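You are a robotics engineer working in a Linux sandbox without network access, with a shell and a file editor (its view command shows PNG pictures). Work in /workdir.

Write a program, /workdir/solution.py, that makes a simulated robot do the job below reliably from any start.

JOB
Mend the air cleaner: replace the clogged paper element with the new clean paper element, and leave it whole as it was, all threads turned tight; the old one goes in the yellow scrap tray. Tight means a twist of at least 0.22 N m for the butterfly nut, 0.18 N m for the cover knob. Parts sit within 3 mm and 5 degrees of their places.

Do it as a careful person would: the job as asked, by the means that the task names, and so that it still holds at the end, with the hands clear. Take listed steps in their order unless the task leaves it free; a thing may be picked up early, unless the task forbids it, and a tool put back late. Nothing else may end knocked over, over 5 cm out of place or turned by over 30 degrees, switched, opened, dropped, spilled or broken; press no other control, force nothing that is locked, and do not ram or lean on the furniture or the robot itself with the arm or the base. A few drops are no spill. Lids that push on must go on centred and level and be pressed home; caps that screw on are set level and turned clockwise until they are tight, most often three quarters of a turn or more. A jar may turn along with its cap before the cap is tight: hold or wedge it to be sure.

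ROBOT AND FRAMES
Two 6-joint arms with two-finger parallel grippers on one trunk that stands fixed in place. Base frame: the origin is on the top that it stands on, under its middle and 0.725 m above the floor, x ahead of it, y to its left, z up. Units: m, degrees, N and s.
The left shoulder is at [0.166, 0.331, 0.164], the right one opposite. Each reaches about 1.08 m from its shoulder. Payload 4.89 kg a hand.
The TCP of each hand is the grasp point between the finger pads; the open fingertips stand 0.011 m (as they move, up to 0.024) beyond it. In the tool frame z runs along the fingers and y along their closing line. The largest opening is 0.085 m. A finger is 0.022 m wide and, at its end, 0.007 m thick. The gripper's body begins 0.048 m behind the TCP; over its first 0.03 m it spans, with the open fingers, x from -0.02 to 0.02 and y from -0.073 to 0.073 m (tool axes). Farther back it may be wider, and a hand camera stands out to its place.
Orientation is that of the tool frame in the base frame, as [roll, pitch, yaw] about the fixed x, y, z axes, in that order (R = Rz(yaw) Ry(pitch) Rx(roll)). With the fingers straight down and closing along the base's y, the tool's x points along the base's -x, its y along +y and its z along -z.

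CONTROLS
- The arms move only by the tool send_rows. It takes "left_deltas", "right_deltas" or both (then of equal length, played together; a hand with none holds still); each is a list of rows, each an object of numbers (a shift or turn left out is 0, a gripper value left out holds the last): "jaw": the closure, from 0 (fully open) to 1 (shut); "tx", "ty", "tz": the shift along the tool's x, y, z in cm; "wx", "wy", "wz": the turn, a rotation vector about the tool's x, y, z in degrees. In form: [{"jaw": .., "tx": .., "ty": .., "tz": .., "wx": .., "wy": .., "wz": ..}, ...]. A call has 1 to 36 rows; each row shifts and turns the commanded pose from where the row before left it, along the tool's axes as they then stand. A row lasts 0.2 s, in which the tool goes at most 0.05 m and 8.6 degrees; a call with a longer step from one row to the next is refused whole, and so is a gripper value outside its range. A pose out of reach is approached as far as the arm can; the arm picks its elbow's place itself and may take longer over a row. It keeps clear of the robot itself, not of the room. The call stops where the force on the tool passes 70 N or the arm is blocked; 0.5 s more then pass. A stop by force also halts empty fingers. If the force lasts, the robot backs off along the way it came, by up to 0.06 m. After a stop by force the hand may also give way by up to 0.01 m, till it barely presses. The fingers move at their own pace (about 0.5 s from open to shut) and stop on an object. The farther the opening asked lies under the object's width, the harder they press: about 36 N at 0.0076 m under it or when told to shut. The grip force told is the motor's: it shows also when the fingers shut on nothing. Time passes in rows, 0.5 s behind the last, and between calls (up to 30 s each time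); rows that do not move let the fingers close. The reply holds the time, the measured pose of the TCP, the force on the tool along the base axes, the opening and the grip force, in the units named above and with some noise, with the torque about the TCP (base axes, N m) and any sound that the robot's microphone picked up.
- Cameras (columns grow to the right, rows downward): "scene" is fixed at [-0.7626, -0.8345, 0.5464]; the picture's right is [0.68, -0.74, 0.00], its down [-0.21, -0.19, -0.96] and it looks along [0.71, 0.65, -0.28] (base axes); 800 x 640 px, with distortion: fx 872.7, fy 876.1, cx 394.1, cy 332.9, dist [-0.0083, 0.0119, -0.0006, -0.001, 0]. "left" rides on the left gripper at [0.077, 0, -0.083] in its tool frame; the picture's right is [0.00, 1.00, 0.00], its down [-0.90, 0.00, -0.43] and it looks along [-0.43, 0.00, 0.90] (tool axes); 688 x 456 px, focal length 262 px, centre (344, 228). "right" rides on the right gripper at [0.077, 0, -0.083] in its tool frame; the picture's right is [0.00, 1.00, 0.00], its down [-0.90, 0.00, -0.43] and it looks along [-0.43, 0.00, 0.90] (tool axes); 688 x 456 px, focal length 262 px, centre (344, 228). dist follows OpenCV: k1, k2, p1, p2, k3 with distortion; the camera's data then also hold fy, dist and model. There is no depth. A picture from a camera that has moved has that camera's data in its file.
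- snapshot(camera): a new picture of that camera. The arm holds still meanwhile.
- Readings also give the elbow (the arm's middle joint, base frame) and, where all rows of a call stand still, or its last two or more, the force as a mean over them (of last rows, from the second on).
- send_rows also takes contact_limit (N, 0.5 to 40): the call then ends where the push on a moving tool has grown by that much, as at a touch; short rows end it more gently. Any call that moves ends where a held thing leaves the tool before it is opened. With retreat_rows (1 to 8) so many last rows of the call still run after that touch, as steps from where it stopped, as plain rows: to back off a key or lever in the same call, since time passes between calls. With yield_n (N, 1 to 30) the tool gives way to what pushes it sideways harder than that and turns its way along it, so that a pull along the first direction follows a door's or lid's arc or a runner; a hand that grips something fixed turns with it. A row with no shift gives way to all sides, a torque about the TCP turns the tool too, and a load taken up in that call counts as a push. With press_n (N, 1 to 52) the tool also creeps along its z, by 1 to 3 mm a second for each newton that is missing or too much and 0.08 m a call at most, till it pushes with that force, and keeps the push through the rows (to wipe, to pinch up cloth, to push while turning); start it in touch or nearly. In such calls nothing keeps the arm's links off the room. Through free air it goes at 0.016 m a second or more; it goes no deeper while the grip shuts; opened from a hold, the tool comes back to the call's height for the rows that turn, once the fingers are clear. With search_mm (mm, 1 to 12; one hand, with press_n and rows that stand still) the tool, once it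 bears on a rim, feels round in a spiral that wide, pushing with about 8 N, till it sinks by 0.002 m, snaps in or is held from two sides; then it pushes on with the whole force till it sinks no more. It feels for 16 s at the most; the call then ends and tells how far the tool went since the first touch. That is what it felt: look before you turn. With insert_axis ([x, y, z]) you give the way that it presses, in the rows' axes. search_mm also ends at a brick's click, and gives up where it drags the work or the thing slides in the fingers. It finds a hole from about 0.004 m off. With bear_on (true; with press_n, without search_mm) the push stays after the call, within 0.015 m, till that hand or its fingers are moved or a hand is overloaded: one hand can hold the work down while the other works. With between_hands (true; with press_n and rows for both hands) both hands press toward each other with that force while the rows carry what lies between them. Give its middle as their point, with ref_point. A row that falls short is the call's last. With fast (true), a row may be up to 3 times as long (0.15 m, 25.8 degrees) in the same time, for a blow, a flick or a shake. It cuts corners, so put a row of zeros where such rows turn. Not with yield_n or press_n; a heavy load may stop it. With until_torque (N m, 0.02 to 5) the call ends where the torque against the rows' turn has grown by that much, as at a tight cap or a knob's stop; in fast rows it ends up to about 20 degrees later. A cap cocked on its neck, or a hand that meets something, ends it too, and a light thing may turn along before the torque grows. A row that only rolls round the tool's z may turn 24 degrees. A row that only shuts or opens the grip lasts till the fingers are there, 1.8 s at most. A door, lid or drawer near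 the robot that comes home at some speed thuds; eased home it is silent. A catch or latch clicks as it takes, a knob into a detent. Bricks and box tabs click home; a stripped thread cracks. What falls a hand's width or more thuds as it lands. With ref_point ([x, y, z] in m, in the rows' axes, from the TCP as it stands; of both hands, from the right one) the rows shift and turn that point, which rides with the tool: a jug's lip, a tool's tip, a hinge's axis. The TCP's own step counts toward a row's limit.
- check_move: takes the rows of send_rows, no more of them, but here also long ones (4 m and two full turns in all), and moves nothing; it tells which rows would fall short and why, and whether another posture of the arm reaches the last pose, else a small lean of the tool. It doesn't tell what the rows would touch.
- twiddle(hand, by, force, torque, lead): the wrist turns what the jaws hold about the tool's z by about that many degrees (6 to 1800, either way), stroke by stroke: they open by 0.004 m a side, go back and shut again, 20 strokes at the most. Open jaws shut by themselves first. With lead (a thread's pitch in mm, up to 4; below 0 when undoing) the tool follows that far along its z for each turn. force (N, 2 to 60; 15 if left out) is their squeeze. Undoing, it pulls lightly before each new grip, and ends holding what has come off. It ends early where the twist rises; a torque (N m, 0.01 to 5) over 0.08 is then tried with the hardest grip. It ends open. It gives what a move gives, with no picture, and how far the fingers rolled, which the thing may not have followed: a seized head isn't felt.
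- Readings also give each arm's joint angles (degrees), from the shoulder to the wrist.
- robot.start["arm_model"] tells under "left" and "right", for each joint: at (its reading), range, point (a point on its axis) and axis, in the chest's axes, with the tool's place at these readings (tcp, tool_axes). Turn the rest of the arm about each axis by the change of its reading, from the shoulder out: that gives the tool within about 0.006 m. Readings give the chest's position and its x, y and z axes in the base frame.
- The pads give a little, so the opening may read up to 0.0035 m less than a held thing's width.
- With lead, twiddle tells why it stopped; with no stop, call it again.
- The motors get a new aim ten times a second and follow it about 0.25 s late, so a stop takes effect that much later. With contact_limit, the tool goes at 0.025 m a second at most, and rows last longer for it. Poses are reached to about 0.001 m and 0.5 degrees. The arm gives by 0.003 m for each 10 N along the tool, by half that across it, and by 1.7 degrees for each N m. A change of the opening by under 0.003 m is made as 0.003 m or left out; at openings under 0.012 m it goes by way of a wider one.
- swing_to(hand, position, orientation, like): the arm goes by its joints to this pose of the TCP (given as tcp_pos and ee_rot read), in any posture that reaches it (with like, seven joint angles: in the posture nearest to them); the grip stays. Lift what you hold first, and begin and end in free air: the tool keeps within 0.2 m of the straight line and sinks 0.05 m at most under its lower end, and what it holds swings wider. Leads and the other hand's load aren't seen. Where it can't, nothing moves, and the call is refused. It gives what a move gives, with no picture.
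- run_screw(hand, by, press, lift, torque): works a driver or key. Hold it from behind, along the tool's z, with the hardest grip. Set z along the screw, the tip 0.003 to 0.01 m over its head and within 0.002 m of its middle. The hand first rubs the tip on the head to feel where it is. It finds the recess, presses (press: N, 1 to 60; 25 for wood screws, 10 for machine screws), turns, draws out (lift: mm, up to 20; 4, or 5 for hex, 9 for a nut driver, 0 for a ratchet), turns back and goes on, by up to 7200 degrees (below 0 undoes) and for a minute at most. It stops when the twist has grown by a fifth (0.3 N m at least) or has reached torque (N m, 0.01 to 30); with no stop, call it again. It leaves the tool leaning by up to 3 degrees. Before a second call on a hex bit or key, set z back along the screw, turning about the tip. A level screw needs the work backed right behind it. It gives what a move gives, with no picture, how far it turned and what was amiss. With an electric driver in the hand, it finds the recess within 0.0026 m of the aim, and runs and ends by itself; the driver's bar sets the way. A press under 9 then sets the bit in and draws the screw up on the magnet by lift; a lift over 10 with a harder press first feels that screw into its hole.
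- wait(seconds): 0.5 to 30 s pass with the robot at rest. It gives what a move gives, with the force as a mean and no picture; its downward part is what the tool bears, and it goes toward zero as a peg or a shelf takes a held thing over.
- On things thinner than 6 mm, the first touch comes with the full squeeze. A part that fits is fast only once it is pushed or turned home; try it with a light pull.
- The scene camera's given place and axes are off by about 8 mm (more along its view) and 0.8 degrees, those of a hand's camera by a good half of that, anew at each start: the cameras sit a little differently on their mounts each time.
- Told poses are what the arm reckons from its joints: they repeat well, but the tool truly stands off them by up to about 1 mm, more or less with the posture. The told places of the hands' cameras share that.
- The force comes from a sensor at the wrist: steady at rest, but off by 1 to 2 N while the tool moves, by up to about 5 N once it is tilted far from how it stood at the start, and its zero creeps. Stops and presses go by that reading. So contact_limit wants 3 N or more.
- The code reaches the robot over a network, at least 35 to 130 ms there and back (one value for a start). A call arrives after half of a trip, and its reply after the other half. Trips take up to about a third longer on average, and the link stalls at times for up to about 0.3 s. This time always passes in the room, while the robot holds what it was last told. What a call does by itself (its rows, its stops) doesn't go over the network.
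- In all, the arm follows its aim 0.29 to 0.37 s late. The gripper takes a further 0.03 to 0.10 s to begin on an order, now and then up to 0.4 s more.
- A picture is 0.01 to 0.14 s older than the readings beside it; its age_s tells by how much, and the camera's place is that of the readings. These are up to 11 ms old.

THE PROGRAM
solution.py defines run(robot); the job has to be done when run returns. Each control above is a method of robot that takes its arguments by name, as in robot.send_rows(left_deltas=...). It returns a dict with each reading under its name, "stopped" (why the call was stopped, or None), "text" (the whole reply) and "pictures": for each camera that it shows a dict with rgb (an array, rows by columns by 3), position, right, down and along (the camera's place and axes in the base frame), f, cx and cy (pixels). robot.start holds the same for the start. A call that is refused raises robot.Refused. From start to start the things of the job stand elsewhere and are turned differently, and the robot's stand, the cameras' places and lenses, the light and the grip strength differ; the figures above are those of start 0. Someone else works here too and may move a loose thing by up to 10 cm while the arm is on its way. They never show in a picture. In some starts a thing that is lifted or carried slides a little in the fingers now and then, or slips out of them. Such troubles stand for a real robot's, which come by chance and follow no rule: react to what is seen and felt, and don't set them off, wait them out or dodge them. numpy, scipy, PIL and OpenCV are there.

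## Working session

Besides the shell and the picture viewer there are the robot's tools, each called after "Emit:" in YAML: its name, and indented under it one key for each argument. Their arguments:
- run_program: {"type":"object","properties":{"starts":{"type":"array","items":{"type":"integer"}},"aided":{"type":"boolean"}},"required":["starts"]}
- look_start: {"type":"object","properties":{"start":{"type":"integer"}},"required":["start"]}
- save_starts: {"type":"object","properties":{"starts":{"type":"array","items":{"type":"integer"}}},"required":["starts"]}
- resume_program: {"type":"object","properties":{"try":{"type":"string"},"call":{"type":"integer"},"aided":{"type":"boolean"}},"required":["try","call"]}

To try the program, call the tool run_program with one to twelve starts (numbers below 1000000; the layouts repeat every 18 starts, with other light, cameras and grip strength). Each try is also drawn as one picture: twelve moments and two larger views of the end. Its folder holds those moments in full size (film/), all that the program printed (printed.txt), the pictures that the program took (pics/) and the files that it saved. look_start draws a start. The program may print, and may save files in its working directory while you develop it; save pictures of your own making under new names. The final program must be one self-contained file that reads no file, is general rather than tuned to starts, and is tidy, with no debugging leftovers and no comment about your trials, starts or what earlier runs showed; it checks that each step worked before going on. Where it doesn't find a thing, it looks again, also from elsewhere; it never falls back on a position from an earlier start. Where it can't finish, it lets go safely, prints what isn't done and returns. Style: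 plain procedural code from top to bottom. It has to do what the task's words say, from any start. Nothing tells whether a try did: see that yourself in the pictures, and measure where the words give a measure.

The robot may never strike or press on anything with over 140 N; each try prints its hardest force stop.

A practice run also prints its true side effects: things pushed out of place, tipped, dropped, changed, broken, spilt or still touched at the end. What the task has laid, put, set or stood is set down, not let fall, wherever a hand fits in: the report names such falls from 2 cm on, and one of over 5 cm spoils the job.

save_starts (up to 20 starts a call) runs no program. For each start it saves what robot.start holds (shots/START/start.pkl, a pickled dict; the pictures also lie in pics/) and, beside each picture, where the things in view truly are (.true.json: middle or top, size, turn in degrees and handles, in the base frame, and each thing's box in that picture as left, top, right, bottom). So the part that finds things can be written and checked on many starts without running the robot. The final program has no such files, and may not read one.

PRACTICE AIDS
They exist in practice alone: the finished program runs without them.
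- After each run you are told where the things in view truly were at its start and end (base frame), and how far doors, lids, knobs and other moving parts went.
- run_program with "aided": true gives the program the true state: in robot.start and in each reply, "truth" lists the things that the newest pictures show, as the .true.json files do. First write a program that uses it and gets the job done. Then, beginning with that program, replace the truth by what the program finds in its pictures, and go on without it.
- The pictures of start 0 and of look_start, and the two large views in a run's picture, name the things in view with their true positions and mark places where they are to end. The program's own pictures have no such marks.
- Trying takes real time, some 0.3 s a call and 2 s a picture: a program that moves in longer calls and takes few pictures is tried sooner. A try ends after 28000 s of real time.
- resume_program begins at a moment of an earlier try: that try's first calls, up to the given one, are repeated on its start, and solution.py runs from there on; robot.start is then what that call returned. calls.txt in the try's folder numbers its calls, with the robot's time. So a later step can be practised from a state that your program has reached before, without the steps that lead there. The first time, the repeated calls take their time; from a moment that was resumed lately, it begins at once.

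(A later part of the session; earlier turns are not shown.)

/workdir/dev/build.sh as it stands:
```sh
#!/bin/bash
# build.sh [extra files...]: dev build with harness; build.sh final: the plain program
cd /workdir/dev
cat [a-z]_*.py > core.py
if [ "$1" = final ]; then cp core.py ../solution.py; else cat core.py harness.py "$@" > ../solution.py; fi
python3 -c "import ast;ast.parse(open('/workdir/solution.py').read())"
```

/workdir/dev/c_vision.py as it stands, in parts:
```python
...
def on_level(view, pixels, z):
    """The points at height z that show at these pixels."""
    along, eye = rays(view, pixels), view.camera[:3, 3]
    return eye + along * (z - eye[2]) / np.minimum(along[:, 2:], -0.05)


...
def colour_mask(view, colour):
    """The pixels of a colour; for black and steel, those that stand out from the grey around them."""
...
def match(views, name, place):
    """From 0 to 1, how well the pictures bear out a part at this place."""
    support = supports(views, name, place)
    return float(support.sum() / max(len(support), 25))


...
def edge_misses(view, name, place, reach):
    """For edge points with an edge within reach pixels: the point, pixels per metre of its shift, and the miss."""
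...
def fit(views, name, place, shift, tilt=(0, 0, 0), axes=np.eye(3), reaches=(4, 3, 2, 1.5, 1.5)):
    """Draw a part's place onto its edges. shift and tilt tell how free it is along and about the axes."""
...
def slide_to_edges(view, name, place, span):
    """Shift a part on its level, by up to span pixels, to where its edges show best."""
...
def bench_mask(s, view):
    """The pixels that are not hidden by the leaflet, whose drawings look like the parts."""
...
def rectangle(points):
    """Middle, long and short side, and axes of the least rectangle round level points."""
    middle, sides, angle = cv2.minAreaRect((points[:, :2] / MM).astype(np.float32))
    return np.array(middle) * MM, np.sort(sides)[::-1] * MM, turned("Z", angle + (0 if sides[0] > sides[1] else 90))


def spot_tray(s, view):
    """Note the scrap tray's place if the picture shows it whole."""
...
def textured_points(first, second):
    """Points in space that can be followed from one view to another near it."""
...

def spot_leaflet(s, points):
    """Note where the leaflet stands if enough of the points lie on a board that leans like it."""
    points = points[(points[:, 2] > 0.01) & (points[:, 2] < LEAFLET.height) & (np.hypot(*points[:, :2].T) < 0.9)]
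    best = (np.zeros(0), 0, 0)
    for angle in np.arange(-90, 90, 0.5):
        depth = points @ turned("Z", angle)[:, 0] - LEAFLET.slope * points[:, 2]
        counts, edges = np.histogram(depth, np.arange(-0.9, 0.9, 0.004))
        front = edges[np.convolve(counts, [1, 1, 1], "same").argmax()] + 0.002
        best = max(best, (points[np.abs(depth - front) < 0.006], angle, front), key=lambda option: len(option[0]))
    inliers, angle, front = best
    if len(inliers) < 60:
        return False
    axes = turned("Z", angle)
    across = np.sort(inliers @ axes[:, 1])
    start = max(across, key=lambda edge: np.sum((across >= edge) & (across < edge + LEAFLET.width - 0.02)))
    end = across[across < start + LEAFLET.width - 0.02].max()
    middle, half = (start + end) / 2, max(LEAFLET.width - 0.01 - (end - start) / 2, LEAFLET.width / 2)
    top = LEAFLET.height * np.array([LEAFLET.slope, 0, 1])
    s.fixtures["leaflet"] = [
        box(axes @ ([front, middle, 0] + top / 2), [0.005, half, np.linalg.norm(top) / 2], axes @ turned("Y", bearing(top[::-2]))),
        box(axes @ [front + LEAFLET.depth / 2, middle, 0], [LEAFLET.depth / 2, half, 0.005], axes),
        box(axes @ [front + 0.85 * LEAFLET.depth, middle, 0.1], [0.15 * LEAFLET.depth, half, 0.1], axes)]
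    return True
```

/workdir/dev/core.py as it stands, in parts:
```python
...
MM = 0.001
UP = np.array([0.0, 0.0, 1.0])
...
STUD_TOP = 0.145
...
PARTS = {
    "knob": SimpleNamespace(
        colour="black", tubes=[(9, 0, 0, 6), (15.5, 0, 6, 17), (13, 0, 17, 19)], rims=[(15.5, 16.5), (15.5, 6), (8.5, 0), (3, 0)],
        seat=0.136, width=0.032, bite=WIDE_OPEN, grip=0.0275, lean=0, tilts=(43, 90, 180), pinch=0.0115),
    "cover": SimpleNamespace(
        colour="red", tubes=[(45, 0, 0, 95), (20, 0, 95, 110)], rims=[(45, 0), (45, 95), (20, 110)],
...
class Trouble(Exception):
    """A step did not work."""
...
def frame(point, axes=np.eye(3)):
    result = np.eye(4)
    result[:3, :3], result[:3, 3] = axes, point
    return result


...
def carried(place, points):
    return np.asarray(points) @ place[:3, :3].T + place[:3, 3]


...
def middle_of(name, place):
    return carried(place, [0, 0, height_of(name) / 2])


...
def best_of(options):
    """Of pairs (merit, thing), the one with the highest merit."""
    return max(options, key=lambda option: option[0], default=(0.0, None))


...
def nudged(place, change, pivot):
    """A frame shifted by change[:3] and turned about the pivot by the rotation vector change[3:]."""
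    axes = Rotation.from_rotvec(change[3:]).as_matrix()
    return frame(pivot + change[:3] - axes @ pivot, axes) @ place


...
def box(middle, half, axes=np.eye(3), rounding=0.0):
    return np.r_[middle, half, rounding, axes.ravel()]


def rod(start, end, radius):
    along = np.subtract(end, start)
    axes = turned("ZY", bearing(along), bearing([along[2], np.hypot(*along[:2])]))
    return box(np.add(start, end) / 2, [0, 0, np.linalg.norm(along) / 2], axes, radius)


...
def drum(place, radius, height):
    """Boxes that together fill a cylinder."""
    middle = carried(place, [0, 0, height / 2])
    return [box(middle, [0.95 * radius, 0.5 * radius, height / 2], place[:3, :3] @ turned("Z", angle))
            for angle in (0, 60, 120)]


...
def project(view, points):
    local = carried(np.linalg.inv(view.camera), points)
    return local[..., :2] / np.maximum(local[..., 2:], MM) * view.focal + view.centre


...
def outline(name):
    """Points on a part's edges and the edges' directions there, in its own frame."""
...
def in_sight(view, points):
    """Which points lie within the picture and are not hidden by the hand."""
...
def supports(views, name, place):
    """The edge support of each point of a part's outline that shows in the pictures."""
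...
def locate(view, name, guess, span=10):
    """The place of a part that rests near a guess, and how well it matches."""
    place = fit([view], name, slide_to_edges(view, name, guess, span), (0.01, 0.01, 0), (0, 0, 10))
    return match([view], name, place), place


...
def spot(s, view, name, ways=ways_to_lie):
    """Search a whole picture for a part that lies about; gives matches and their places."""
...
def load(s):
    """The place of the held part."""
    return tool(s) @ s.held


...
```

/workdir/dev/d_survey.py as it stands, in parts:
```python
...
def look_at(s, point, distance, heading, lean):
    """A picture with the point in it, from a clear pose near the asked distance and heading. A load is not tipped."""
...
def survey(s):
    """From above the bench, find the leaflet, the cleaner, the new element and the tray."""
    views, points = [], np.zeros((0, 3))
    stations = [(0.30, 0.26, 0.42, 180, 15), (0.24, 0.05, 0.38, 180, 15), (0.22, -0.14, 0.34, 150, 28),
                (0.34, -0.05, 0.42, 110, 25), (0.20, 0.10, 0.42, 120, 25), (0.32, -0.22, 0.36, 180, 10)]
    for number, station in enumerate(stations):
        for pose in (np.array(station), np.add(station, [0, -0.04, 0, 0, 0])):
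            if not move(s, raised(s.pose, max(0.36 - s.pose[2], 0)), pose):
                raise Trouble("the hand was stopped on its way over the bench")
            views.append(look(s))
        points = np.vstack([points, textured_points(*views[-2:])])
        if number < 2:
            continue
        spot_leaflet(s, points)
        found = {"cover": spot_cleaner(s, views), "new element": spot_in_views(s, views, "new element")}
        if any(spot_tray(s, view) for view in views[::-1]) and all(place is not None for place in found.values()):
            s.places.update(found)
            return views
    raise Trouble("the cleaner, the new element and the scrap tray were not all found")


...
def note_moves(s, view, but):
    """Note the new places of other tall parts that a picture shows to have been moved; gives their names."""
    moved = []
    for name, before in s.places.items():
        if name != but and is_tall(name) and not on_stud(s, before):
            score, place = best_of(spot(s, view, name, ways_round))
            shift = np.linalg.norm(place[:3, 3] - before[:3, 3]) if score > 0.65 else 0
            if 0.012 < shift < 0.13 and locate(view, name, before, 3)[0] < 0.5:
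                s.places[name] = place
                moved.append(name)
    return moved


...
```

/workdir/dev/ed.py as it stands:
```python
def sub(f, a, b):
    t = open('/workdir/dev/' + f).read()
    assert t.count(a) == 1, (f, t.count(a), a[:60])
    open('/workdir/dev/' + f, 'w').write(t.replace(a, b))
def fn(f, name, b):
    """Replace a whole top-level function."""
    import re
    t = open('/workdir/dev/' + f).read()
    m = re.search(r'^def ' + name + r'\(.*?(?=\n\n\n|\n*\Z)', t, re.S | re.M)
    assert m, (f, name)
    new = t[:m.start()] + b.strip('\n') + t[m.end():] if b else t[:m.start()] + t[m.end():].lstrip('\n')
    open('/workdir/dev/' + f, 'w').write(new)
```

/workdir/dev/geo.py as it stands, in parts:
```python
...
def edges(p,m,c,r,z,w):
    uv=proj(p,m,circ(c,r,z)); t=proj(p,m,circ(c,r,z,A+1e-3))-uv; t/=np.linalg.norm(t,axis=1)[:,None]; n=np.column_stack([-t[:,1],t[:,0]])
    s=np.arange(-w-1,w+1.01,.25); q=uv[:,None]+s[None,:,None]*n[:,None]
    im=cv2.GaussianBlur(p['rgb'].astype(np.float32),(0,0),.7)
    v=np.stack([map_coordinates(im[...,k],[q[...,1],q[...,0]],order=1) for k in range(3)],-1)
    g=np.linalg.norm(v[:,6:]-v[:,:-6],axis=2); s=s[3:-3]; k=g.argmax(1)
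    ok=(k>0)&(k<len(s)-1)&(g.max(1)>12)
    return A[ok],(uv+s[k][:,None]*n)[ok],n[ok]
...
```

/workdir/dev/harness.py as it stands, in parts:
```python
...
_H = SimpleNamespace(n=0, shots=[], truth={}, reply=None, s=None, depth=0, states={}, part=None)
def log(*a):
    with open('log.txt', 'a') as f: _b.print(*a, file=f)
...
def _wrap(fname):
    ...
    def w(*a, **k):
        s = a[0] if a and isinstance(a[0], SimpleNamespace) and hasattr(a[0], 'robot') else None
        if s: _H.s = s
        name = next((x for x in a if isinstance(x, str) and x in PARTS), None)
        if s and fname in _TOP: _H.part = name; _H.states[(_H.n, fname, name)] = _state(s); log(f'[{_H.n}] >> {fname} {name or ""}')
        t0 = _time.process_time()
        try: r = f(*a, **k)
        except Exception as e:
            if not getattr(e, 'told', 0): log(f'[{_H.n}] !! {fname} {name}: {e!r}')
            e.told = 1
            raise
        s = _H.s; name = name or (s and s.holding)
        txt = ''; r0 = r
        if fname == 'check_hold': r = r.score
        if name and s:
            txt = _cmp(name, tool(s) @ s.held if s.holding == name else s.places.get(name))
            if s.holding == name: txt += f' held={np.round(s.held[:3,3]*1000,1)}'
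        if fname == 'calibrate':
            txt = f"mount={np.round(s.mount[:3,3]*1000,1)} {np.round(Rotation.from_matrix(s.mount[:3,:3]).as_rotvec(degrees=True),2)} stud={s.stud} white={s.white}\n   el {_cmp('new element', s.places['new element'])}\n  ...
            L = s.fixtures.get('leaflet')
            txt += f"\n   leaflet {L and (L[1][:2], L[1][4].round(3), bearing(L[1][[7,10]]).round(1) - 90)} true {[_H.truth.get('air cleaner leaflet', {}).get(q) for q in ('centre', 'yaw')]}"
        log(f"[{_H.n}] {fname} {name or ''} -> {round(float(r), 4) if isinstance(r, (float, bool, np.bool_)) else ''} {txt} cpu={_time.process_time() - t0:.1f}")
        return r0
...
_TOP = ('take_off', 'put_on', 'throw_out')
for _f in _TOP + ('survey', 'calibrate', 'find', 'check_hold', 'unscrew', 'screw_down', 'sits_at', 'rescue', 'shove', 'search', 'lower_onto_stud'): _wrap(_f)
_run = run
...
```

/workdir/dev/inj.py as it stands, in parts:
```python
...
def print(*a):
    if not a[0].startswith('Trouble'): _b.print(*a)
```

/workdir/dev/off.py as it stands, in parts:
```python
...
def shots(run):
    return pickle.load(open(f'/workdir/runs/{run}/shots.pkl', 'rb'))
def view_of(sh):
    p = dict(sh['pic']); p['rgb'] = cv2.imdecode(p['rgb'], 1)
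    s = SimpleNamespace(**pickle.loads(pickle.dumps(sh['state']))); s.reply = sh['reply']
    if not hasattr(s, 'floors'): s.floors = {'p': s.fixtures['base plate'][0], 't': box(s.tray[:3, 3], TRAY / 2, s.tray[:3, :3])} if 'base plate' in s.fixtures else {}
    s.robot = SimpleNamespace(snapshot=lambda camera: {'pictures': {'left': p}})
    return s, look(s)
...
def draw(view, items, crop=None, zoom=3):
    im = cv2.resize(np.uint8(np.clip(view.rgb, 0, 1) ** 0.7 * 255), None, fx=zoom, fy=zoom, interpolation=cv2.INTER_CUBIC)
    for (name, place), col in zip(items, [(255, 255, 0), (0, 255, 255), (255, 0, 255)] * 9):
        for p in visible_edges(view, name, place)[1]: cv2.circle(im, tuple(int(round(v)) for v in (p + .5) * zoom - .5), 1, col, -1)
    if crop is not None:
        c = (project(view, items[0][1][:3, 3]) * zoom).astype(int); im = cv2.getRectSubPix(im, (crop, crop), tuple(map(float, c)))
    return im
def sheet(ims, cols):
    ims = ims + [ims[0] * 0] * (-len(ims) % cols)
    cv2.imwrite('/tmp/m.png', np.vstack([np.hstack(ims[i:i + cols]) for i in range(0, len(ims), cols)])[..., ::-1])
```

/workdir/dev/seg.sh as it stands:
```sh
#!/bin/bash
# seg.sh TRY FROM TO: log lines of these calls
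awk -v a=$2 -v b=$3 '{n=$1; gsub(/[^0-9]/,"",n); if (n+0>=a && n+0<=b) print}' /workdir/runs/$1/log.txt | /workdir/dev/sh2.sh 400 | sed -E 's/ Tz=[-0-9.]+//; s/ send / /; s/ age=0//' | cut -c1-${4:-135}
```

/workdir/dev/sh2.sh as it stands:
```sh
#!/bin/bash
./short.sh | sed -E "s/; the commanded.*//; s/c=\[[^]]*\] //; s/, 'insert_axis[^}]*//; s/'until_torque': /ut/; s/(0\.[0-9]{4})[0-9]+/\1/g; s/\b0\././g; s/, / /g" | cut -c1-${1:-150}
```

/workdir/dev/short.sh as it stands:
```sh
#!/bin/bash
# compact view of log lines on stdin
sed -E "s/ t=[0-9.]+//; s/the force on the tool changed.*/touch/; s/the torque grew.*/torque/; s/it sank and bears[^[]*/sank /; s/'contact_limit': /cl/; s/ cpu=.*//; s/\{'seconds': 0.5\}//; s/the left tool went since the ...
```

```bash
cd /workdir/dev; cat > t15.py <<'E'
from off import *
for f in sorted(glob.glob('/workdir/runs/03[1-4]_*/shots.pkl')):
    sh = pickle.load(open(f, 'rb'))[:30]; out = []
    sh = [x for x in sh if x['state'] and x['state']['stud'] is None and x['state']['places']][:4]
    for x in sh:
        s, v = view_of(x); g = s.places['cover']
        a = locate(v, 'cover', g, 16); b = locate(v, 'cover', g, 40)
        top = lambda p: project(v, carried(p, [0, 0, .088]))
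        out.append(f"{a[0]:.2f}/{b[0]:.2f}:{np.abs(top(b[1]) - top(g)).max():.0f}px")
    print(f.split('/')[3], g[:2, 3], *out)
E
python3 t15.py; grep -h "calibrate  ->" ../runs/03[14]_*/log.txt | cut -c1-110 | awk '{$1="";$2="";$3="";print}'
```

```text
031_start36 [0.0097 0.1232] 0.56/0.56:10px 0.50/0.50:15px 0.53/0.53:14px 0.38/0.38:12px
031_start37 [0.025 0.122] 0.63/0.63:4px 0.61/0.61:6px 0.59/0.59:5px 0.56/0.56:4px
031_start38 [0.0773 0.1216] 0.68/0.68:7px 0.77/0.77:5px 0.70/0.70:6px 0.70/0.70:13px
031_start39 [0.024  0.1206] 0.74/0.74:6px 0.69/0.69:1px 0.64/0.64:2px 0.69/0.69:4px
031_start40 [0.0099 0.1172] 0.69/0.69:6px 0.66/0.66:10px 0.67/0.67:11px 0.46/0.46:16px
031_start41 [0.0159 0.1224] 0.68/0.68:4px 0.70/0.70:2px 0.70/0.70:3px 0.71/0.71:6px
031_start43 [0.0189 0.1196] 0.66/0.66:2px 0.69/0.69:3px 0.68/0.68:3px 0.68/0.68:3px
031_start44 [0.0731 0.12  ] 0.63/0.63:3px 0.64/0.64:6px 0.52/0.52:4px 0.62/0.62:3px
031_start46 [0.0718 0.1148] 0.60/0.60:4px 0.62/0.62:6px 0.57/0.57:5px 0.60/0.60:9px
031_start49 [0.0203 0.1657] 0.67/0.67:4px 0.77/0.77:6px 0.68/0.68:6px 0.68/0.68:13px
031_start50 [0.0153 0.1203] 0.63/0.63:4px 0.63/0.63:5px 0.59/0.59:6px 0.65/0.65:8px
031_start52 [0.019  0.1199] 0.66/0.66:3px 0.69/0.69:0px 0.66/0.66:1px 0.69/0.69:2px
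032_start0 [0.0207 0.1217] 0.62/0.62:4px 0.60/0.60:4px 0.58/0.58:3px 0.56/0.56:9px
032_start1 [0.0187 0.1159] 0.69/0.69:4px 0.62/0.62:5px 0.59/0.59:5px 0.66/0.66:6px
032_start10 [0.07   0.1142] 0.68/0.68:6px 0.76/0.76:6px 0.66/0.66:7px 0.65/0.65:10px
032_start14 [0.0182 0.121 ] 0.69/0.69:4px 0.65/0.65:2px 0.62/0.62:3px 0.67/0.67:4px
032_start16 [0.0188 0.1224] 0.62/0.62:1px 0.58/0.58:5px 0.51/0.51:8px 0.60/0.60:9px
032_start4 [0.0245 0.1216] 0.76/0.76:4px 0.71/0.71:4px 0.73/0.73:4px 0.71/0.71:7px
032_start6 [0.0722 0.1172] 0.65/0.65:3px 0.68/0.68:4px 0.56/0.56:3px 0.68/0.68:6px
032_start7 [0.0215 0.1198] 0.66/0.66:0px 0.70/0.70:2px 0.66/0.66:2px 0.71/0.71:2px
033_start11 [0.0166 0.1202] 0.47/0.47:5px 0.45/0.45:4px 0.42/0.42:4px 0.46/0.46:4px
033_start12 [0.0131 0.1234] 0.68/0.68:6px 0.69/0.69:10px 0.68/0.68:10px 0.66/0.66:12px
033_start15 [0.0257 0.1653] 0.70/0.70:13px 0.77/0.77:3px 0.69/0.69:3px 0.69/0.69:11px
033_start17 [0.0177 0.1157] 0.70/0.70:3px 0.73/0.73:7px 0.70/0.70:7px 0.72/0.72:10px
033_start3 [0.0191 0.1179] 0.69/0.69:5px 0.70/0.70:1px 0.66/0.66:1px 0.69/0.69:5px
033_start5 [0.0225 0.1184] 0.66/0.66:3px 0.65/0.65:4px 0.65/0.65:4px 0.67/0.67:4px
033_start7 [0.02   0.1195] 0.67/0.67:1px 0.68/0.68:0px 0.68/0.68:1px 0.69/0.69:0px
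033_start8 [0.0666 0.1188] 0.70/0.70:2px 0.77/0.77:5px 0.68/0.68:5px 0.69/0.69:7px
034_start54 [0.0263 0.1148] 0.49/0.49:10px 0.45/0.45:9px 0.43/0.43:11px 0.41/0.41:9px
034_start55 [0.0186 0.12  ] 0.69/0.69:3px 0.62/0.62:5px 0.65/0.65:5px 0.65/0.65:3px
034_start56 [0.0718 0.1237] 0.70/0.70:3px 0.76/0.76:4px 0.68/0.68:3px 0.71/0.71:7px
034_start57 [0.0202 0.1175] 0.70/0.70:2px 0.71/0.71:4px 0.69/0.69:4px 0.70/0.70:5px
034_start58 [0.0273 0.1127] 0.56/0.56:10px 0.51/0.51:10px 0.48/0.48:10px 0.40/0.40:10px
034_start59 [0.0197 0.1213] 0.67/0.67:1px 0.69/0.69:1px 0.65/0.65:1px 0.69/0.69:1px
034_start60 [0.0661 0.1254] 0.64/0.64:5px 0.78/0.78:6px 0.56/0.56:6px 0.61/0.61:13px
034_start61 [0.0172 0.1291] 0.47/0.47:10px 0.36/0.36:8px 0.38/0.38:8px 0.38/0.38:16px
034_start62 [0.0774 0.1196] 0.72/0.72:11px 0.73/0.73:3px 0.71/0.71:3px 0.70/0.70:9px
034_start63 [0.0706 0.1191] 0.70/0.70:0px 0.79/0.79:1px 0.71/0.71:1px 0.71/0.71:1px
034_start65 [0.0235 0.1173] 0.48/0.48:4px 0.48/0.48:6px 0.45/0.45:6px 0.47/0.47:4px
034_start66 [0.0174 0.1236] 0.59/0.59:2px 0.57/0.57:4px 0.53/0.53:3px 0.54/0.54:10px
   mount=[-2.7 3. 9. ] [-0.41 0.42 -0.14] stud=[0.0198 0.1196 0. ] white=[1.0412 1.
   mount=[ 0.1 2.1 -6.7] [ 0.2 -0.02 0.01] stud=[0.0211 0.1201 0. ] white=[1.0345 1.008
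   mount=[-1.3 -2.2 1.4] [ 0.44 -0.4 -0.12] stud=[0.0707 0.1199 0. ] white=[1.0179 1.008
   mount=[-4.3 0.6 -3.4] [-0.04 0.25 -0.28] stud=[0.0209 0.1202 0. ] white=[0.9833 0.998
   mount=[1.8 4.5 4.3] [-0.17 0.2 -0.62] stud=[0.0195 0.119 0. ] white=[1.0572 1.0129 0
   mount=[-0.3 0.2 1.4] [-0.32 0.19 -0.08] stud=[0.019 0.1203 0. ] white=[0.9653 1.014
   mount=[-1. 1.5 0.2] [0.02 0.03 0.2 ] stud=[0.0201 0.1203 0. ] white=[1.0513 0.9976 0
   mount=[ 1.3 2.5 -6.2] [ 0.11 -0.08 -0.06] stud=[0.0703 0.1191 0. ] white=[1.029 1.
   mount=[ 3.5 1.3 -8.1] [ 0.12 -0.31 -0.16] stud=[0.0703 0.1194 0. ] white=[1.018 1.006
   mount=[ 5.2 -0.5 -2.6] [-0.27 0.22 -0.31] stud=[0.021 0.1708 0. ] white=[1. 0.998
   mount=[ 0.8 1.6 -3.3] [-0.41 -0.05 0.23] stud=[0.0198 0.1199 0. ] white=[1.038 1.008
   mount=[ 0.5 -1.1 2.4] [-0.3 0.44 -0.33] stud=[0.0207 0.1197 0. ] white=[1.0299 0.994
   mount=[ -0.9 0.6 -14.2] [-0.08 0.49 0.11] stud=[0.0199 0.1192 0. ] white=[1.0312 1.
   mount=[-3.9 1.4 -4.4] [-0.26 0.26 0.12] stud=[0.0197 0.1206 0. ] white=[1.069 1.012
   mount=[-1.6 -0.7 -0.1] [-0.09 -0.24 0.09] stud=[0.0707 0.1203 0. ] white=[1. 1.007
   mount=[0. 1.1 1.3] [0.29 0.29 0.04] stud=[0.0195 0.1204 0. ] white=[1.0345 0.9978 0.97
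   mount=[ 2.9 1.5 -11.5] [ 0.35 -0.04 0.44] stud=[0.0208 0.1202 0. ] white=[1.0588 1.
   mount=[ 0.5 -1.1 2.5] [-0. 0.01 0.02] stud=[0.0198 0.1209 0. ] white=[1.0475 1.021
   mount=[-2.8 5.7 -4. ] [-0.13 -0.11 -0.28] stud=[0.0707 0.1202 0. ] white=[0.9888 1.010
   mount=[-3.9 0.3 -3.9] [ 0.37 0.03 -0.22] stud=[0.0711 0.12 0. ] white=[0.9976 1.022
   mount=[0.1 0.4 1.5] [0.19 0.06 0.12] stud=[0.0704 0.1193 0. ] white=[1.042 1. 0.962]
   mount=[ 0.1 3.5 -12.6] [-0.03 0.16 -0.08] stud=[0.0206 0.1198 0. ] white=[0.9876 1.
   mount=[-3.9 1.9 -6.7] [-0.36 0.13 -0.08] stud=[0.0187 0.1197 0. ] white=[0.9448 1.030
```

```bash
cd /workdir/dev; python3 - <<'E'
from ed import *
fn('d_survey.py','calibrate','''
def sighting(view, name, guess):
    """Edge points of a part, their slopes and their misses from a guess, in a picture of a camera that is not yet calibrated."""
    starts = [slide_to_edges(view, name, frame(by * MM * UP) @ guess, 24) for by in (-16, -8, 0, 8, 16)]
    places = [fit([view], name, start, (0.005,) * 3, (0.5, 0.5, 0)) for start in starts]
    score, place = best_of((match([view], name, place), place) for place in places)
    points, slopes, misses = edge_misses(view, name, place, 1.5)
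    shifts = points - carried(guess @ np.linalg.inv(place), points)
    return (points, slopes, misses + (slopes * shifts).sum(axis=1)) if score > 0.45 else None


def calibrate(s, far_views):
    """Look at the cover from several sides; solve for how the camera sits and where the stud stands."""
    top = s.places["cover"][:3, 3] + 0.1 * UP
    near_views = [look_at(s, top, *how) for how in ((0.2, 100, 0), (0.19, 0, 35), (0.18, 0, 0), (0.2, -100, 0))]
    views, start, columns = near_views + far_views, dict(s.places), {"cover": slice(6, 8), "new element": slice(8, 10)}
    sightings = {(number, name): edges for number, view in enumerate(views) for name in columns
                 if (edges := sighting(view, name, start[name]))}
    if sum((number, "cover") in sightings for number in range(len(near_views))) < 3:
        raise Trouble("the cover does not show well enough to measure from")
    change, freedom = np.zeros(10), np.r_[5 * MM, 5 * MM, 8 * MM, [np.radians(0.5)] * 3, [0.02] * 4]
    for reach in (3, 2, 1.5, 1.5, 1.5):
        effects = []
        for (number, name), (points, slopes, _) in sightings.items():
            camera, effect = views[number].camera, np.zeros((len(points), 10))
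            effect[:, :3] = -slopes @ camera[:3, :3]
            effect[:, 3:6] = -np.cross(points - camera[:3, 3], slopes) @ camera[:3, :3]
            effect[:, columns[name]] = slopes[:, :2]
            effects.append(effect * freedom)
        effect, misses = np.vstack(effects), np.concatenate([edges[2] for edges in sightings.values()])
        change += freedom * np.linalg.solve(effect.T @ effect + np.eye(10), effect.T @ misses - change / freedom)
        s.mount = nudged(np.eye(4), change[:6], np.zeros(3))
        for view in views:
            view.camera = view.told @ s.mount
        for name in columns:
            s.places[name] = frame([*change[columns[name]], 0]) @ start[name]
        sightings = {(number, name): edge_misses(views[number], name, s.places[name], reach) for number, name in sightings}
    note_cleaner(s, near_views)
    spot_leaflet(s, far_views)
    any(spot_tray(s, view) for view in far_views[::-1])


def note_cleaner(s, views):
    """Note the stud under the cover, the parts that sit on it, and the base plate with the carburettor."""
    s.stud = s.places["cover"][:3, 3] * [1, 1, 0]
    for name, part in PARTS.items():
        s.places.setdefault(name, frame(s.stud + part.seat * UP))
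    masks = [cv2.erode(colour_mask(view, "slate"), np.ones((3, 3))) & bench_mask(s, view) for view in views]
    plate = np.vstack([on_level(view, np.argwhere(mask)[:, ::-1], 0.004) for view, mask in zip(views, masks)])
    middle, sides, axes = rectangle(np.vstack([plate[np.linalg.norm(plate - s.stud, axis=1) < 0.15], s.stud]))
    s.floors["base plate"] = box([*middle, 0], [*sides / 2, 0.006], axes)
    s.fixtures["base plate"] = [s.floors["base plate"], box([*middle, 0], [sides[0] / 2, 0.03, 0.05], axes)]
    s.fixtures["stud"] = drum(frame(s.stud), 0.05, 0.032) + [rod(s.stud, s.stud + (STUD_TOP - 0.004) * UP, 0.004)]
''')
sub('d_survey.py','''    views, points = [], np.zeros((0, 3))
''','''    views = []
''')
sub('d_survey.py','''        points = np.vstack([points, textured_points(*views[-2:])])
''','')
sub('d_survey.py','spot_leaflet(s, points)','spot_leaflet(s, views)')
sub('c_vision.py','''def spot_leaflet(s, points):
    """Note where the leaflet stands if enough of the points lie on a board that leans like it."""
''','''def spot_leaflet(s, views):
    """Note where the leaflet stands if pairs of views show enough points on a board that leans like it."""
    points = np.vstack([textured_points(*pair) for pair in zip(views[::2], views[1::2])])
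''')
sub('c_vision.py','''    if len(inliers) < 60:
        return False
''','''    if len(inliers) < 60:
        return
''')
sub('c_vision.py','''half, 0.1], axes)]
    return True
''','''half, 0.1], axes)]
''')
E
./build.sh; cat > t15.py <<'E'
"""Offline survey + calibration on recorded views, with extra mount errors."""
from off import *
import re
from multiprocessing import Pool
def one(f):
    sh = pickle.load(open(f, 'rb'))[:24]; out = []
    near = [i for i, x in enumerate(sh) if x['state'] and x['state']['stud'] is None and x['state']['places']][:4]
    rng = np.random.default_rng(len(f) + int(re.findall(r'\d+', f)[-1])); m0 = np.zeros(3); ref = None
    for k in range(3):
        s = view_of(sh[0])[0]; s.fixtures.pop('leaflet', None)
        d = np.r_[rng.normal(0, 3, 2) * MM, m0[2] + (0, 22, -22)[k] * MM, np.radians(rng.normal(0, 0.3, 3))] * (k > 0)
        vs = [view_of(x)[1] for x in sh[:near[-1] + 1]]
        for v in vs: v.told = v.camera = v.told @ nudged(np.eye(4), d, np.zeros(3)); v.places = s.places
        far = vs[:near[0]]; nv = vs[near[0]:]
        core.move = lambda *a, **k: True; core.look = lambda s: far.pop(0); core.look_at = lambda *a: nv.pop(0)
        sc = []; so = second_opinions
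        core.second_opinions = lambda *a: (r := so(*a), sc.append(best_of(r)[0]))[0]
        try:
            t = time.time(); views = core.survey(s); L0 = s.fixtures['leaflet'][1][:2]; core.calibrate(s, views)
            if k == 0: m0 = s.mount[:3, 3]; ref = s; out.append(f"z{m0[2]/MM:.1f} stud {np.round(s.stud[:2]/MM,1)} L{np.round(L0/MM)}->{np.round(s.fixtures['leaflet'][1][:2]/MM)} sc{np.round(sc,2)}")
            else: out.append(f"d{np.linalg.norm(s.stud - ref.stud)/MM:.1f} m{np.linalg.norm((nudged(np.eye(4), d, np.zeros(3)) @ s.mount - ref.mount)[:3,3])/MM:.1f} sc{np.round(sc,2)}")
        except (Trouble, IndexError) as e: out.append(f'FAIL {str(e)[:20]} sc{np.round(sc,2)}')
    return f.split('/')[3], *out
with Pool(2) as p:
    for r in p.imap(one, sorted(glob.glob(f'/workdir/runs/{sys.argv[1]}_*/shots.pkl'))): print(*r)
E
time python3 t15.py '03[14]'
```

```text
031_start36 z9.0 stud [ 19.8 119.5] L[358. 218.]->[368. 218.] sc[0.8  0.84] d0.4 m0.4 sc[0.72 0.8 ] FAIL the cover does not s sc[0.74 0.83]
031_start37 z-6.8 stud [ 21.1 120.2] L[398. 180.]->[394. 180.] sc[0.71 0.9 ] d0.1 m0.2 sc[0.65 0.84] d0.0 m0.1 sc[0.68 0.86]
031_start38 z1.4 stud [ 70.7 119.9] L[429. 209.]->[425. 207.] sc[0.72 0.83] FAIL the cover does not s sc[0.56 0.76] d0.0 m0.1 sc[0.6  0.81]
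031_start39 z-3.4 stud [ 20.9 120.2] L[356. 281.]->[351. 280.] sc[0.75 0.85] FAIL the cover does not s sc[0.67 0.82] d0.4 m0.8 sc[0.69 0.82]
031_start40 z4.4 stud [ 19.6 119. ] L[370. 234.]->[375. 239.] sc[0.75 0.85] d0.1 m0.4 sc[0.71 0.77] FAIL the cover does not s sc[0.72 0.83]
031_start41 z1.4 stud [ 19.  120.3] L[367. 234.]->[368. 238.] sc[0.76 0.87] d0.1 m0.7 sc[0.67 0.81] d1.2 m5.8 sc[0.69 0.84]
031_start43 z0.2 stud [ 20.1 120.3] L[235. 236.]->[237. 234.] sc[0.72 0.89] FAIL the cover does not s sc[0.67 0.78] d0.2 m0.6 sc[0.66 0.84]
031_start44 z-6.2 stud [ 70.3 119.1] L[411. 253.]->[408. 254.] sc[0.75 0.85] d0.0 m0.1 sc[0.58 0.81] d0.0 m0.0 sc[0.55 0.85]
031_start46 z-8.0 stud [ 70.2 119.4] L[454. 210.]->[449. 212.] sc[0.74 0.85] d0.0 m0.2 sc[0.64 0.8 ] d0.0 m0.2 sc[0.54 0.84]
031_start49 z-2.6 stud [ 21.  170.8] L[388. 185.]->[387. 194.] sc[0.69 0.88] d0.3 m0.5 sc[0.57 0.81] d0.3 m0.5 sc[0.63 0.84]
031_start50 z-3.3 stud [ 19.8 119.9] L[240. 221.]->[242. 221.] sc[0.75 0.86] d0.1 m0.3 sc[0.66 0.8 ] d2.8 m5.7 sc[0.71 0.83]
031_start52 z2.3 stud [ 20.7 119.7] L[328. 133.]->[331. 144.] sc[0.76 0.88] d0.1 m0.3 sc[0.68 0.81] d0.8 m3.2 sc[0.7  0.86]
034_start54 z-14.5 stud [ 19.7 119.2] L[378. 221.]->[368. 223.] sc[0.69 0.82] d0.0 m0.2 sc[0.63 0.82] d0.0 m0.3 sc[0.68 0.83]
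034_start55 z-4.4 stud [ 19.8 120.6] L[397. 186.]->[396. 184.] sc[0.77 0.9 ] d0.2 m0.5 sc[0.7  0.83] d0.4 m0.8 sc[0.72 0.87]
034_start56 z-0.1 stud [ 70.8 120.3] L[425. 211.]->[423. 207.] sc[0.73 0.83] d0.1 m0.1 sc[0.61 0.78] d0.2 m0.3 sc[0.51 0.81]
034_start57 z1.3 stud [ 19.5 120.4] L[351. 263.]->[352. 266.] sc[0.76 0.86] d0.2 m0.3 sc[0.68 0.81] d2.5 m4.9 sc[0.7  0.83]
034_start58 z-11.5 stud [ 20.8 120.2] L[386. 248.]->[379. 246.] sc[0.7  0.83] d0.0 m0.1 sc[0.64 0.81] d0.1 m0.7 sc[0.66 0.82]
034_start59 z2.5 stud [ 19.7 120.9] L[369. 223.]->[369. 235.] sc[0.74 0.83] d0.1 m0.4 sc[0.65 0.77] d1.7 m8.6 sc[0.65 0.82]
034_start60 z-4.0 stud [ 70.7 120.2] L[437. 204.]->[436. 183.] sc[0.73 0.89] d0.1 m0.1 sc[0.58 0.83] d0.0 m0.1 sc[0.6  0.86]
034_start61 z11.6 stud [ 19.8 118.9] L[227. 236.]->[235. 233.] sc[0.78 0.88] d0.0 m0.2 sc[0.66 0.86] d0.1 m0.5 sc[0.72 0.85]
034_start62 z-3.9 stud [ 71.1 120.1] L[416. 259.]->[410. 257.] sc[0.75 0.84] d0.3 m0.2 sc[0.58 0.8 ] d0.0 m0.1 sc[0.63 0.84]
034_start63 z1.5 stud [ 70.4 119.4] L[412. 149.]->[413. 158.] sc[0.73 0.84] d0.1 m0.4 sc[0.59 0.78] d0.1 m0.2 sc[0.55 0.82]
034_start65 z-13.0 stud [ 20.8 119.9] L[375. 268.]->[367. 269.] sc[0.69 0.86] d0.2 m0.9 sc[0.67 0.85] d1.4 m2.1 sc[0.67 0.86]
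034_start66 z-6.7 stud [ 18.7 119.7] L[351. 173.]->[349. 167.] sc[0.75 0.84] d0.1 m0.6 sc[0.68 0.82] d1.6 m4.7 sc[0.72 0.83]
real	3m45.541s
user	7m0.558s
sys	0m23.856s
```

```bash
cd /workdir/dev; python3 - <<'E'
from ed import *
sub('d_survey.py','''    starts = [slide_to_edges(view, name, frame(by * MM * UP) @ guess, 24) for by in (-16, -8, 0, 8, 16)]
''','''    away = middle_of(name, guess) - view.camera[:3, 3]
    starts = [slide_to_edges(view, name, frame(share * away) @ guess, 40) for share in np.linspace(-0.12, 0.12, 7)]
''')
E
./build.sh; time python3 t15.py '03[14]' | sed -E 's/ L\[.*\] sc\[[^]]*\] (d|F)/ \1/; s/ sc\[[^]]*\]//g' | head -0; sed -i 's/ sc{np.round(sc,2)}//g; s/ L{np.round(L0\/MM)}->{np.round(s.fixtures\[.leaflet.\]\[1\]\[:2\]\/MM)}//' t15.py; grep -n "out.append" t15.py | cut -c1-200
```

```text
20:            if k == 0: m0 = s.mount[:3, 3]; ref = s; out.append(f"z{m0[2]/MM:.1f} stud {np.round(s.stud[:2]/MM,1)}")
21:            else: out.append(f"d{np.linalg.norm(s.stud - ref.stud)/MM:.1f} m{np.linalg.norm((nudged(np.eye(4), d, np.zeros(3)) @ s.mount - ref.mount)[:3,3])/MM:.1f}")
22:        except (Trouble, IndexError) as e: out.append(f'FAIL {str(e)[:20]}')
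real	6m55.280s
user	13m12.181s
sys	0m31.783s
```

```bash
cd /workdir/dev; time python3 t15.py '03[14]'
```

```text
031_start36 z9.0 stud [ 19.9 119.5] d0.1 m0.1 d0.0 m0.1
031_start37 z-6.8 stud [ 21.1 120.2] d0.0 m0.1 d0.0 m0.1
031_start38 z1.4 stud [ 70.7 119.9] d0.1 m0.2 d0.0 m0.1
031_start39 z-3.4 stud [ 20.9 120.2] d0.0 m0.1 d0.0 m0.1
031_start40 z4.3 stud [ 19.6 119. ] d0.1 m0.2 d0.1 m0.4
031_start41 z1.4 stud [ 19.  120.3] d0.0 m0.1 d0.0 m0.0
031_start43 z0.2 stud [ 20.1 120.3] d0.0 m0.1 d0.0 m0.2
031_start44 z-6.2 stud [ 70.3 119.1] d0.0 m0.0 d0.0 m0.0
031_start46 z-8.0 stud [ 70.2 119.4] d0.0 m0.0 d0.0 m0.1
031_start49 z-2.7 stud [ 21.  170.7] d0.0 m0.1 d0.0 m0.1
031_start50 z-3.3 stud [ 19.8 119.9] d0.0 m0.1 d0.0 m0.4
031_start52 z2.3 stud [ 20.7 119.7] d0.0 m0.1 d0.0 m0.1
034_start54 z-14.6 stud [ 19.7 119.2] d0.0 m0.1 d0.0 m0.1
034_start55 z-4.4 stud [ 19.8 120.7] d0.0 m0.1 d0.0 m0.1
034_start56 z-0.1 stud [ 70.7 120.3] d0.0 m0.1 d0.0 m0.1
034_start57 z1.3 stud [ 19.6 120.4] d0.0 m0.1 d0.0 m0.2
034_start58 z-11.5 stud [ 20.8 120.2] d0.0 m0.0 d0.0 m0.0
034_start59 z2.5 stud [ 19.8 120.9] d0.0 m0.1 d0.0 m0.2
034_start60 z-4.1 stud [ 70.7 120.2] d0.0 m0.0 d0.0 m0.0
034_start61 z11.6 stud [ 19.8 118.9] d0.0 m0.1 d0.0 m0.4
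034_start62 z-4.0 stud [ 71. 120.] d0.0 m0.0 d0.0 m0.2
034_start63 z1.5 stud [ 70.4 119.3] d0.0 m0.1 d0.0 m0.1
034_start65 z-13.1 stud [ 20.8 120. ] d0.1 m0.1 d0.1 m0.2
034_start66 z-6.7 stud [ 18.7 119.7] d0.0 m0.0 d0.0 m0.0
real	7m14.823s
user	13m48.714s
sys	0m33.736s
```

```bash
cd /workdir/dev; ./seg.sh 034_start54 386 392 150; grep -v "^ " ../runs/034_start54/log.txt | ./sh2.sh 400 | awk '{n=$1; gsub(/[^0-9]/,"",n); if (n+0>=392 && n+0<=460) print}' | cut -c1-150; echo; grep "search\|find lid" ../runs/034_start54/log.txt | cut -c1-110; echo;  grep "search\|rescue\|find knob" ../runs/034_start55/log.txt | cut -c1-110; ./seg.sh 034_start55 582 584; ./seg.sh 034_start55 608 611; ./seg.sh 034_start55 635 644; grep "old element" ../runs/034_start57/log.txt | cut -c1-110 | tail -9
```

```text
 .387 p=[.2605 -.039 .0884] y=84.1 F=[.0 -.1 .0] o=.0531 g=.0 
[388] find lid -> tilt=.0 yaw=-20
 .389 p=[.2593 -.0396 .0886] y=84.1 F=[.3 -.5 -.2] o=.0531 g=.0 
 .390 {cl6} p=[.2595 -.0401 .0289] y=84.1 F=[-.2 -.4 .1] o=.0531 g=.0 
 .391 jaw .0000 p=[.2594 -.0401 .0289] y=84.1 F=[.0 -.3 .2] o=.0 g=29.5 
[391] !! put_on lid: Trouble('the fingers did not close on the lid')
 .392 jaw .0530 p=[.2594 -.0401 .0289] y=84.1 F=[.2 -.4 .0] o=.0531 g=.0 
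[411] search lid -> .5194 tilt=.9 yaw=0
[411] >> put_on lid
[415] find lid -> tilt=.0 yaw=0
[420] check_hold lid -> .7144 tilt=.0 yaw=0 held=[ .2 -.4 28.8]
[423] !! check_hold None: Trouble('the lid is no longer in the fingers')
[442] search lid -> .5517 tilt=.9 yaw=0
[442] >> put_on lid
[446] find lid -> tilt=.0 yaw=0
[451] check_hold lid -> .64 tilt=.0 yaw=0 held=[-.2 -.2 28.7]
[454] check_hold lid -> .7195 tilt=.3 yaw=-25 held=[-.2 -.2 28.7]
[456] lower_onto_stud lid -> tilt=.3 yaw=-25 held=[-.2 -.2 28.7]

[308] find lid ->  c=[ 0.2599 -0.0392  0.0065] tilt=0.0 yaw=-20 cpu=0.0
    .379 t=641.2 send {'press_n': 8, 'search_mm': 3, 'insert_axis': [-0.5750052520432787, -0.00142793990937356
[388] find lid ->  c=[ 0.2598 -0.0397  0.0065] tilt=0.0 yaw=-20 cpu=0.0
[411] search lid -> 0.5194 c=[ 0.325  -0.0522  0.006 ] tilt=0.9 yaw=0 cpu=3.5
[415] find lid ->  c=[ 0.325  -0.0521  0.006 ] tilt=0.0 yaw=0 cpu=0.0
[442] search lid -> 0.5517 c=[ 0.3229 -0.0529  0.0057] tilt=0.9 yaw=0 cpu=4.0
[446] find lid ->  c=[ 0.3232 -0.0531  0.0057] tilt=0.0 yaw=0 cpu=0.0
    .505 t=868.1 send {'press_n': 8, 'search_mm': 3, 'insert_axis': [-0.00523596383141958, 0.00174530444136892
    .614 t=1096.2 send {'press_n': 8, 'search_mm': 3, 'insert_axis': [-0.005235963831419579, -0.00174530444136

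[136] find knob ->  c=[0.1392 0.1018 0.0095] tilt=0.0 yaw=-143 cpu=0.0
[168] search cover -> 0.5651 c=[ 0.2046 -0.0213  0.0549] tilt=0.2 yaw=-0 cpu=13.0
    .393 t=623.4 send {'press_n': 8, 'search_mm': 3, 'insert_axis': [-0.5750052520432787, -0.00428380232912378
    .481 t=786.8 send {'press_n': 8, 'search_mm': 3, 'insert_axis': [0.003490651415223732, 0.00349063014898068
[579] find knob ->  c=[0.1395 0.1017 0.0095] tilt=0.0 yaw=-143 cpu=0.0
[604] search knob -> 0.423 c=[0.139  0.1025 0.0088] tilt=1.6 yaw=0 cpu=15.2
[608] find knob ->  c=[0.1387 0.1023 0.0088] tilt=0.0 yaw=0 cpu=0.0
[631] search knob -> 0.4224 c=[0.1179 0.0072 0.0107] tilt=4.5 yaw=0 cpu=14.5
[636] !! find knob: Trouble('the knob is not where it should be')
[664] search knob -> 0.4605 c=[0.1268 0.0521 0.009 ] tilt=0.9 yaw=-0 cpu=13.9
[668] find knob ->  c=[0.1267 0.0525 0.009 ] tilt=0.0 yaw=-0 cpu=0.0
    .679 t=1171.4 send {'press_n': 8, 'search_mm': 3, 'insert_axis': [-0.0034906514152237326, 0.00174531773276
 .582 jaw .0000 p=[.1397 .1021 .0278] y=37.9 F=[.6 .4 .1] o=.0315 g=42.6 
 .583 {cl20} p=[.1394 .1024 .0553] y=37.9 F=[.5 1.2 .1] o=.0 g=34.6 STOP the held thing left the tool
[584] !! check_hold None: Trouble('the knob is no longer in the fingers')
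[608] find knob -> tilt=.0 yaw=0
 .609 p=[.1381 .1026 .0871] y=113.2 F=[.9 -.6 -.1] o=.0573 g=.0 
 .610 {cl6} p=[.1387 .1028 .0271] y=113.3 F=[.5 .2 .1] o=.0573 g=.1 
 .611 jaw .0000 p=[.1386 .1021 .0269] y=113.3 F=[.9 .8 -.3] o=.0 g=34.5 
[611] !! put_on knob: Trouble('the fingers did not close on the knob')
 .635 jaw .0460 p=[.1221 .0056 .0913] y=-18.2 F=[1.2 -.7 .2] o=.0465 g=.2 
[636] !! find knob: Trouble('the knob is not where it should be')
 .637 p=[.1221 .0056 .0913] y=-18.2 F=[.9 .0 -.1] o=.0465 g=.1 
 .638 {cl6} p=[.1224 .0055 .0318] y=-18.2 F=[.4 -.5 .1] o=.0465 g=.0 
 .639 jaw .0000 p=[.1224 .0055 .0318] y=-18.2 F=[.3 -1.2 .5] o=.0321 g=42.6 
 .640 {cl20} p=[.1227 .0062 .0591] y=-18.2 F=[1.5 -.2 .2] o=.0309 g=43.0 
[641] check_hold knob -> .6673 tilt=4.5 yaw=0 held=[ 7.9 -.5 30.1]
 .643 p=[.1369 .0891 .0592] y=31.2 F=[2.1 -2.0 -.6] o=.0 g=30.7 STOP the held thing left the tool
[644] !! check_hold None: Trouble('the knob is no longer in the fingers')
[672] >> throw_out old element
[676] !! find old element: Trouble('the old element is not where it should be')
[696] search old element -> 0.5754 c=[ 0.1697 -0.2702  0.0306] tilt=0.1 yaw=-0 cpu=10.1
[700] >> throw_out old element
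[704] find old element ->  c=[ 0.1702 -0.2706  0.0306] tilt=0.0 yaw=-0 cpu=0.0
[709] check_hold old element -> 0.8199 c=[ 0.1702 -0.2709  0.0538] tilt=0.0 yaw=-0 held=[-26.9   0.3  38.9] cp
[712] check_hold old element -> 0.8281 c=[ 0.168  -0.2699  0.0582] tilt=0.4 yaw=-5 held=[-26.9   0.3  38.9] cp
[718] find old element ->  c=[ 0.168  -0.2693  0.03  ] tilt=0.0 yaw=-5 cpu=0.0
[718] throw_out old element ->  c=[ 0.168  -0.2693  0.03  ] tilt=0.0 yaw=-5 cpu=0.4
```

```bash
cd /workdir/dev; cat > t16.py <<'E'
from off import *
ims=[]
for x in shots('034_start57'):
    if x['n'] in (676,) or 340<x['n']<352:
        s,v=view_of(x); sc,p=locate(v,'old element',s.places['old element'],14); print(x['n'],round(sc,2),s.places['old element'][:3,3],p[:3,3],s.pose); ims.append(draw(v,[('old element',s.places['old element'])],zoom=1))
sheet(ims[-2:],2)
E
python3 t16.py; ./seg.sh 034_start57 668 676
```

```text
341 0.0 [0.0195 0.1204 0.026 ] [0.0195 0.1204 0.026 ] [  0.1699  -0.2708   0.0795 150.0686  34.9   ]
342 0.0 [0.0195 0.1204 0.026 ] [0.0195 0.1204 0.026 ] [  0.1699  -0.2708   0.0795 150.0686  34.9   ]
347 0.83 [ 0.1698 -0.2707  0.004 ] [ 0.1703 -0.2706  0.004 ] [  0.1699  -0.2708   0.1105 150.0686  34.9   ]
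351 0.0 [ 0.1703 -0.2706  0.004 ] [ 0.1703 -0.2706  0.004 ] [ 0.2739 -0.0573  0.107  38.9741 35.    ]
676 0.24 [ 0.1421 -0.215   0.0045] [ 0.1408 -0.2189  0.0045] [  0.1421  -0.215    0.1115 184.4366  35.    ]
 .668 jaw .0554 p=[.0194 .1201 .1638] y=-176.5 F=[.0 .1 .6] o=.0556 g=.0 
[668] screw_down -> 
 .669 p=[.0195 .1206 .1993] y=-176.5 F=[-.1 .2 .0] o=.0556 g=.0 
 .671 p=[.0195 .1195 .1947] y=108.9 F=[.0 .6 .9] o=.0556 g=.1 
[672] sits_at knob -> .0001 tilt=.0 yaw=0
[672] put_on knob -> tilt=.0 yaw=0
[672] >> throw_out old element
 .673 jaw .0820 p=[.0195 .1195 .1947] y=108.5 F=[-.6 .5 1.0] o=.0823 g=.0 
 .675 p=[.1417 -.2154 .1108] y=-175.8 F=[.7 .6 2.1] o=.0823 g=.0 
[676] !! find old element: Trouble('the old element is not where it should be')
```

View /tmp/m.png

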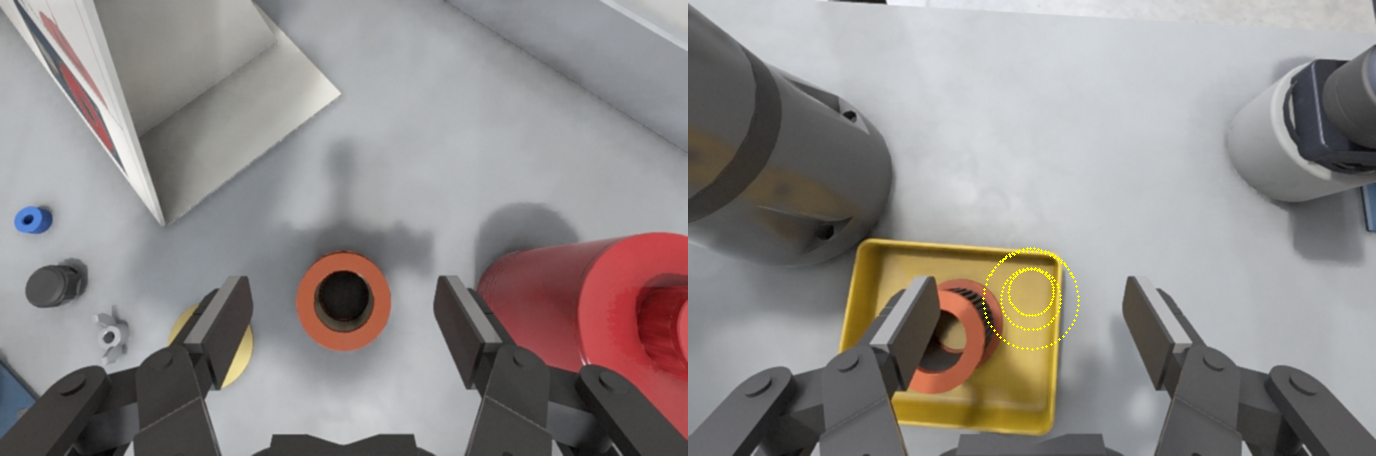

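```bash
cd /workdir/dev; cat > t16.py <<'E'
from off import *
ims=[]; sh=shots('034_start57')
for x,y in zip(sh,sh[1:]):
    if x['n']>350 and np.abs(x['state']['places']['old element']-y['state']['places']['old element'])[:3,3].max()>0.01:
        s,v=view_of(x); b=s.places['old element']; sc,p=best_of(spot(s,v,'old element',ways_round)); print(x['n'],sc,p[:3,3],len(supports([v],'old element',p)),len(outline('old element')[0]),locate(v,'old element',b,3)[0],len(supports([v],'old element',b)))
        ims.append(draw(v,[('old element',p),('old element',b)],zoom=1)); break
sheet(ims,1)
E
python3 t16.py
```

```text
387 0.6766837239265442 [ 0.1421 -0.215   0.0045] 23 229 0.0 0
```

View /tmp/m.png

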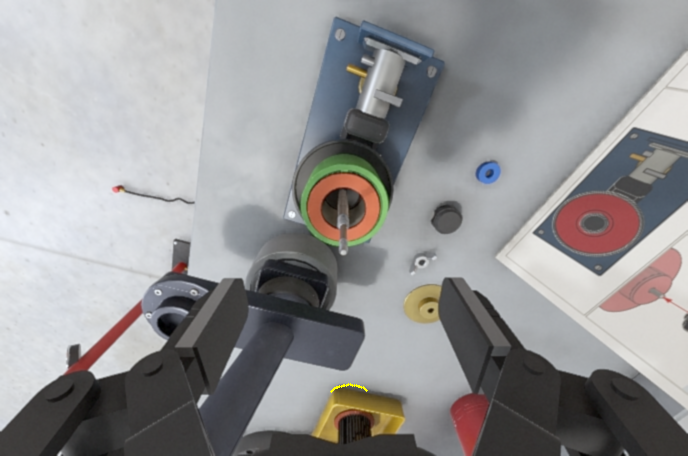

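```bash
cd /workdir/dev; python3 - <<'E'
from ed import *
sub('d_survey.py','''            score, place = best_of(spot(s, view, name, ways_round))
''','''            score, place = best_of((score, place) for score, place in spot(s, view, name, ways_round)
                                   if in_sight(view, carried(place, outline(name)[0])).mean() > 0.6)
''')
sub('harness.py',"""        txt = ''; r0 = r
""","""        txt = ''; r0 = r
        if fname == 'note_moves':
            if r: log(f'[{_H.n}] !! noted move of {r} to {s.places[r[0]][:3, 3]}')
            return r
""")
sub('harness.py',"'lower_onto_stud'): _wrap","'lower_onto_stud', 'note_moves'): _wrap")
E
./build.sh
```

```text
(no output)
```

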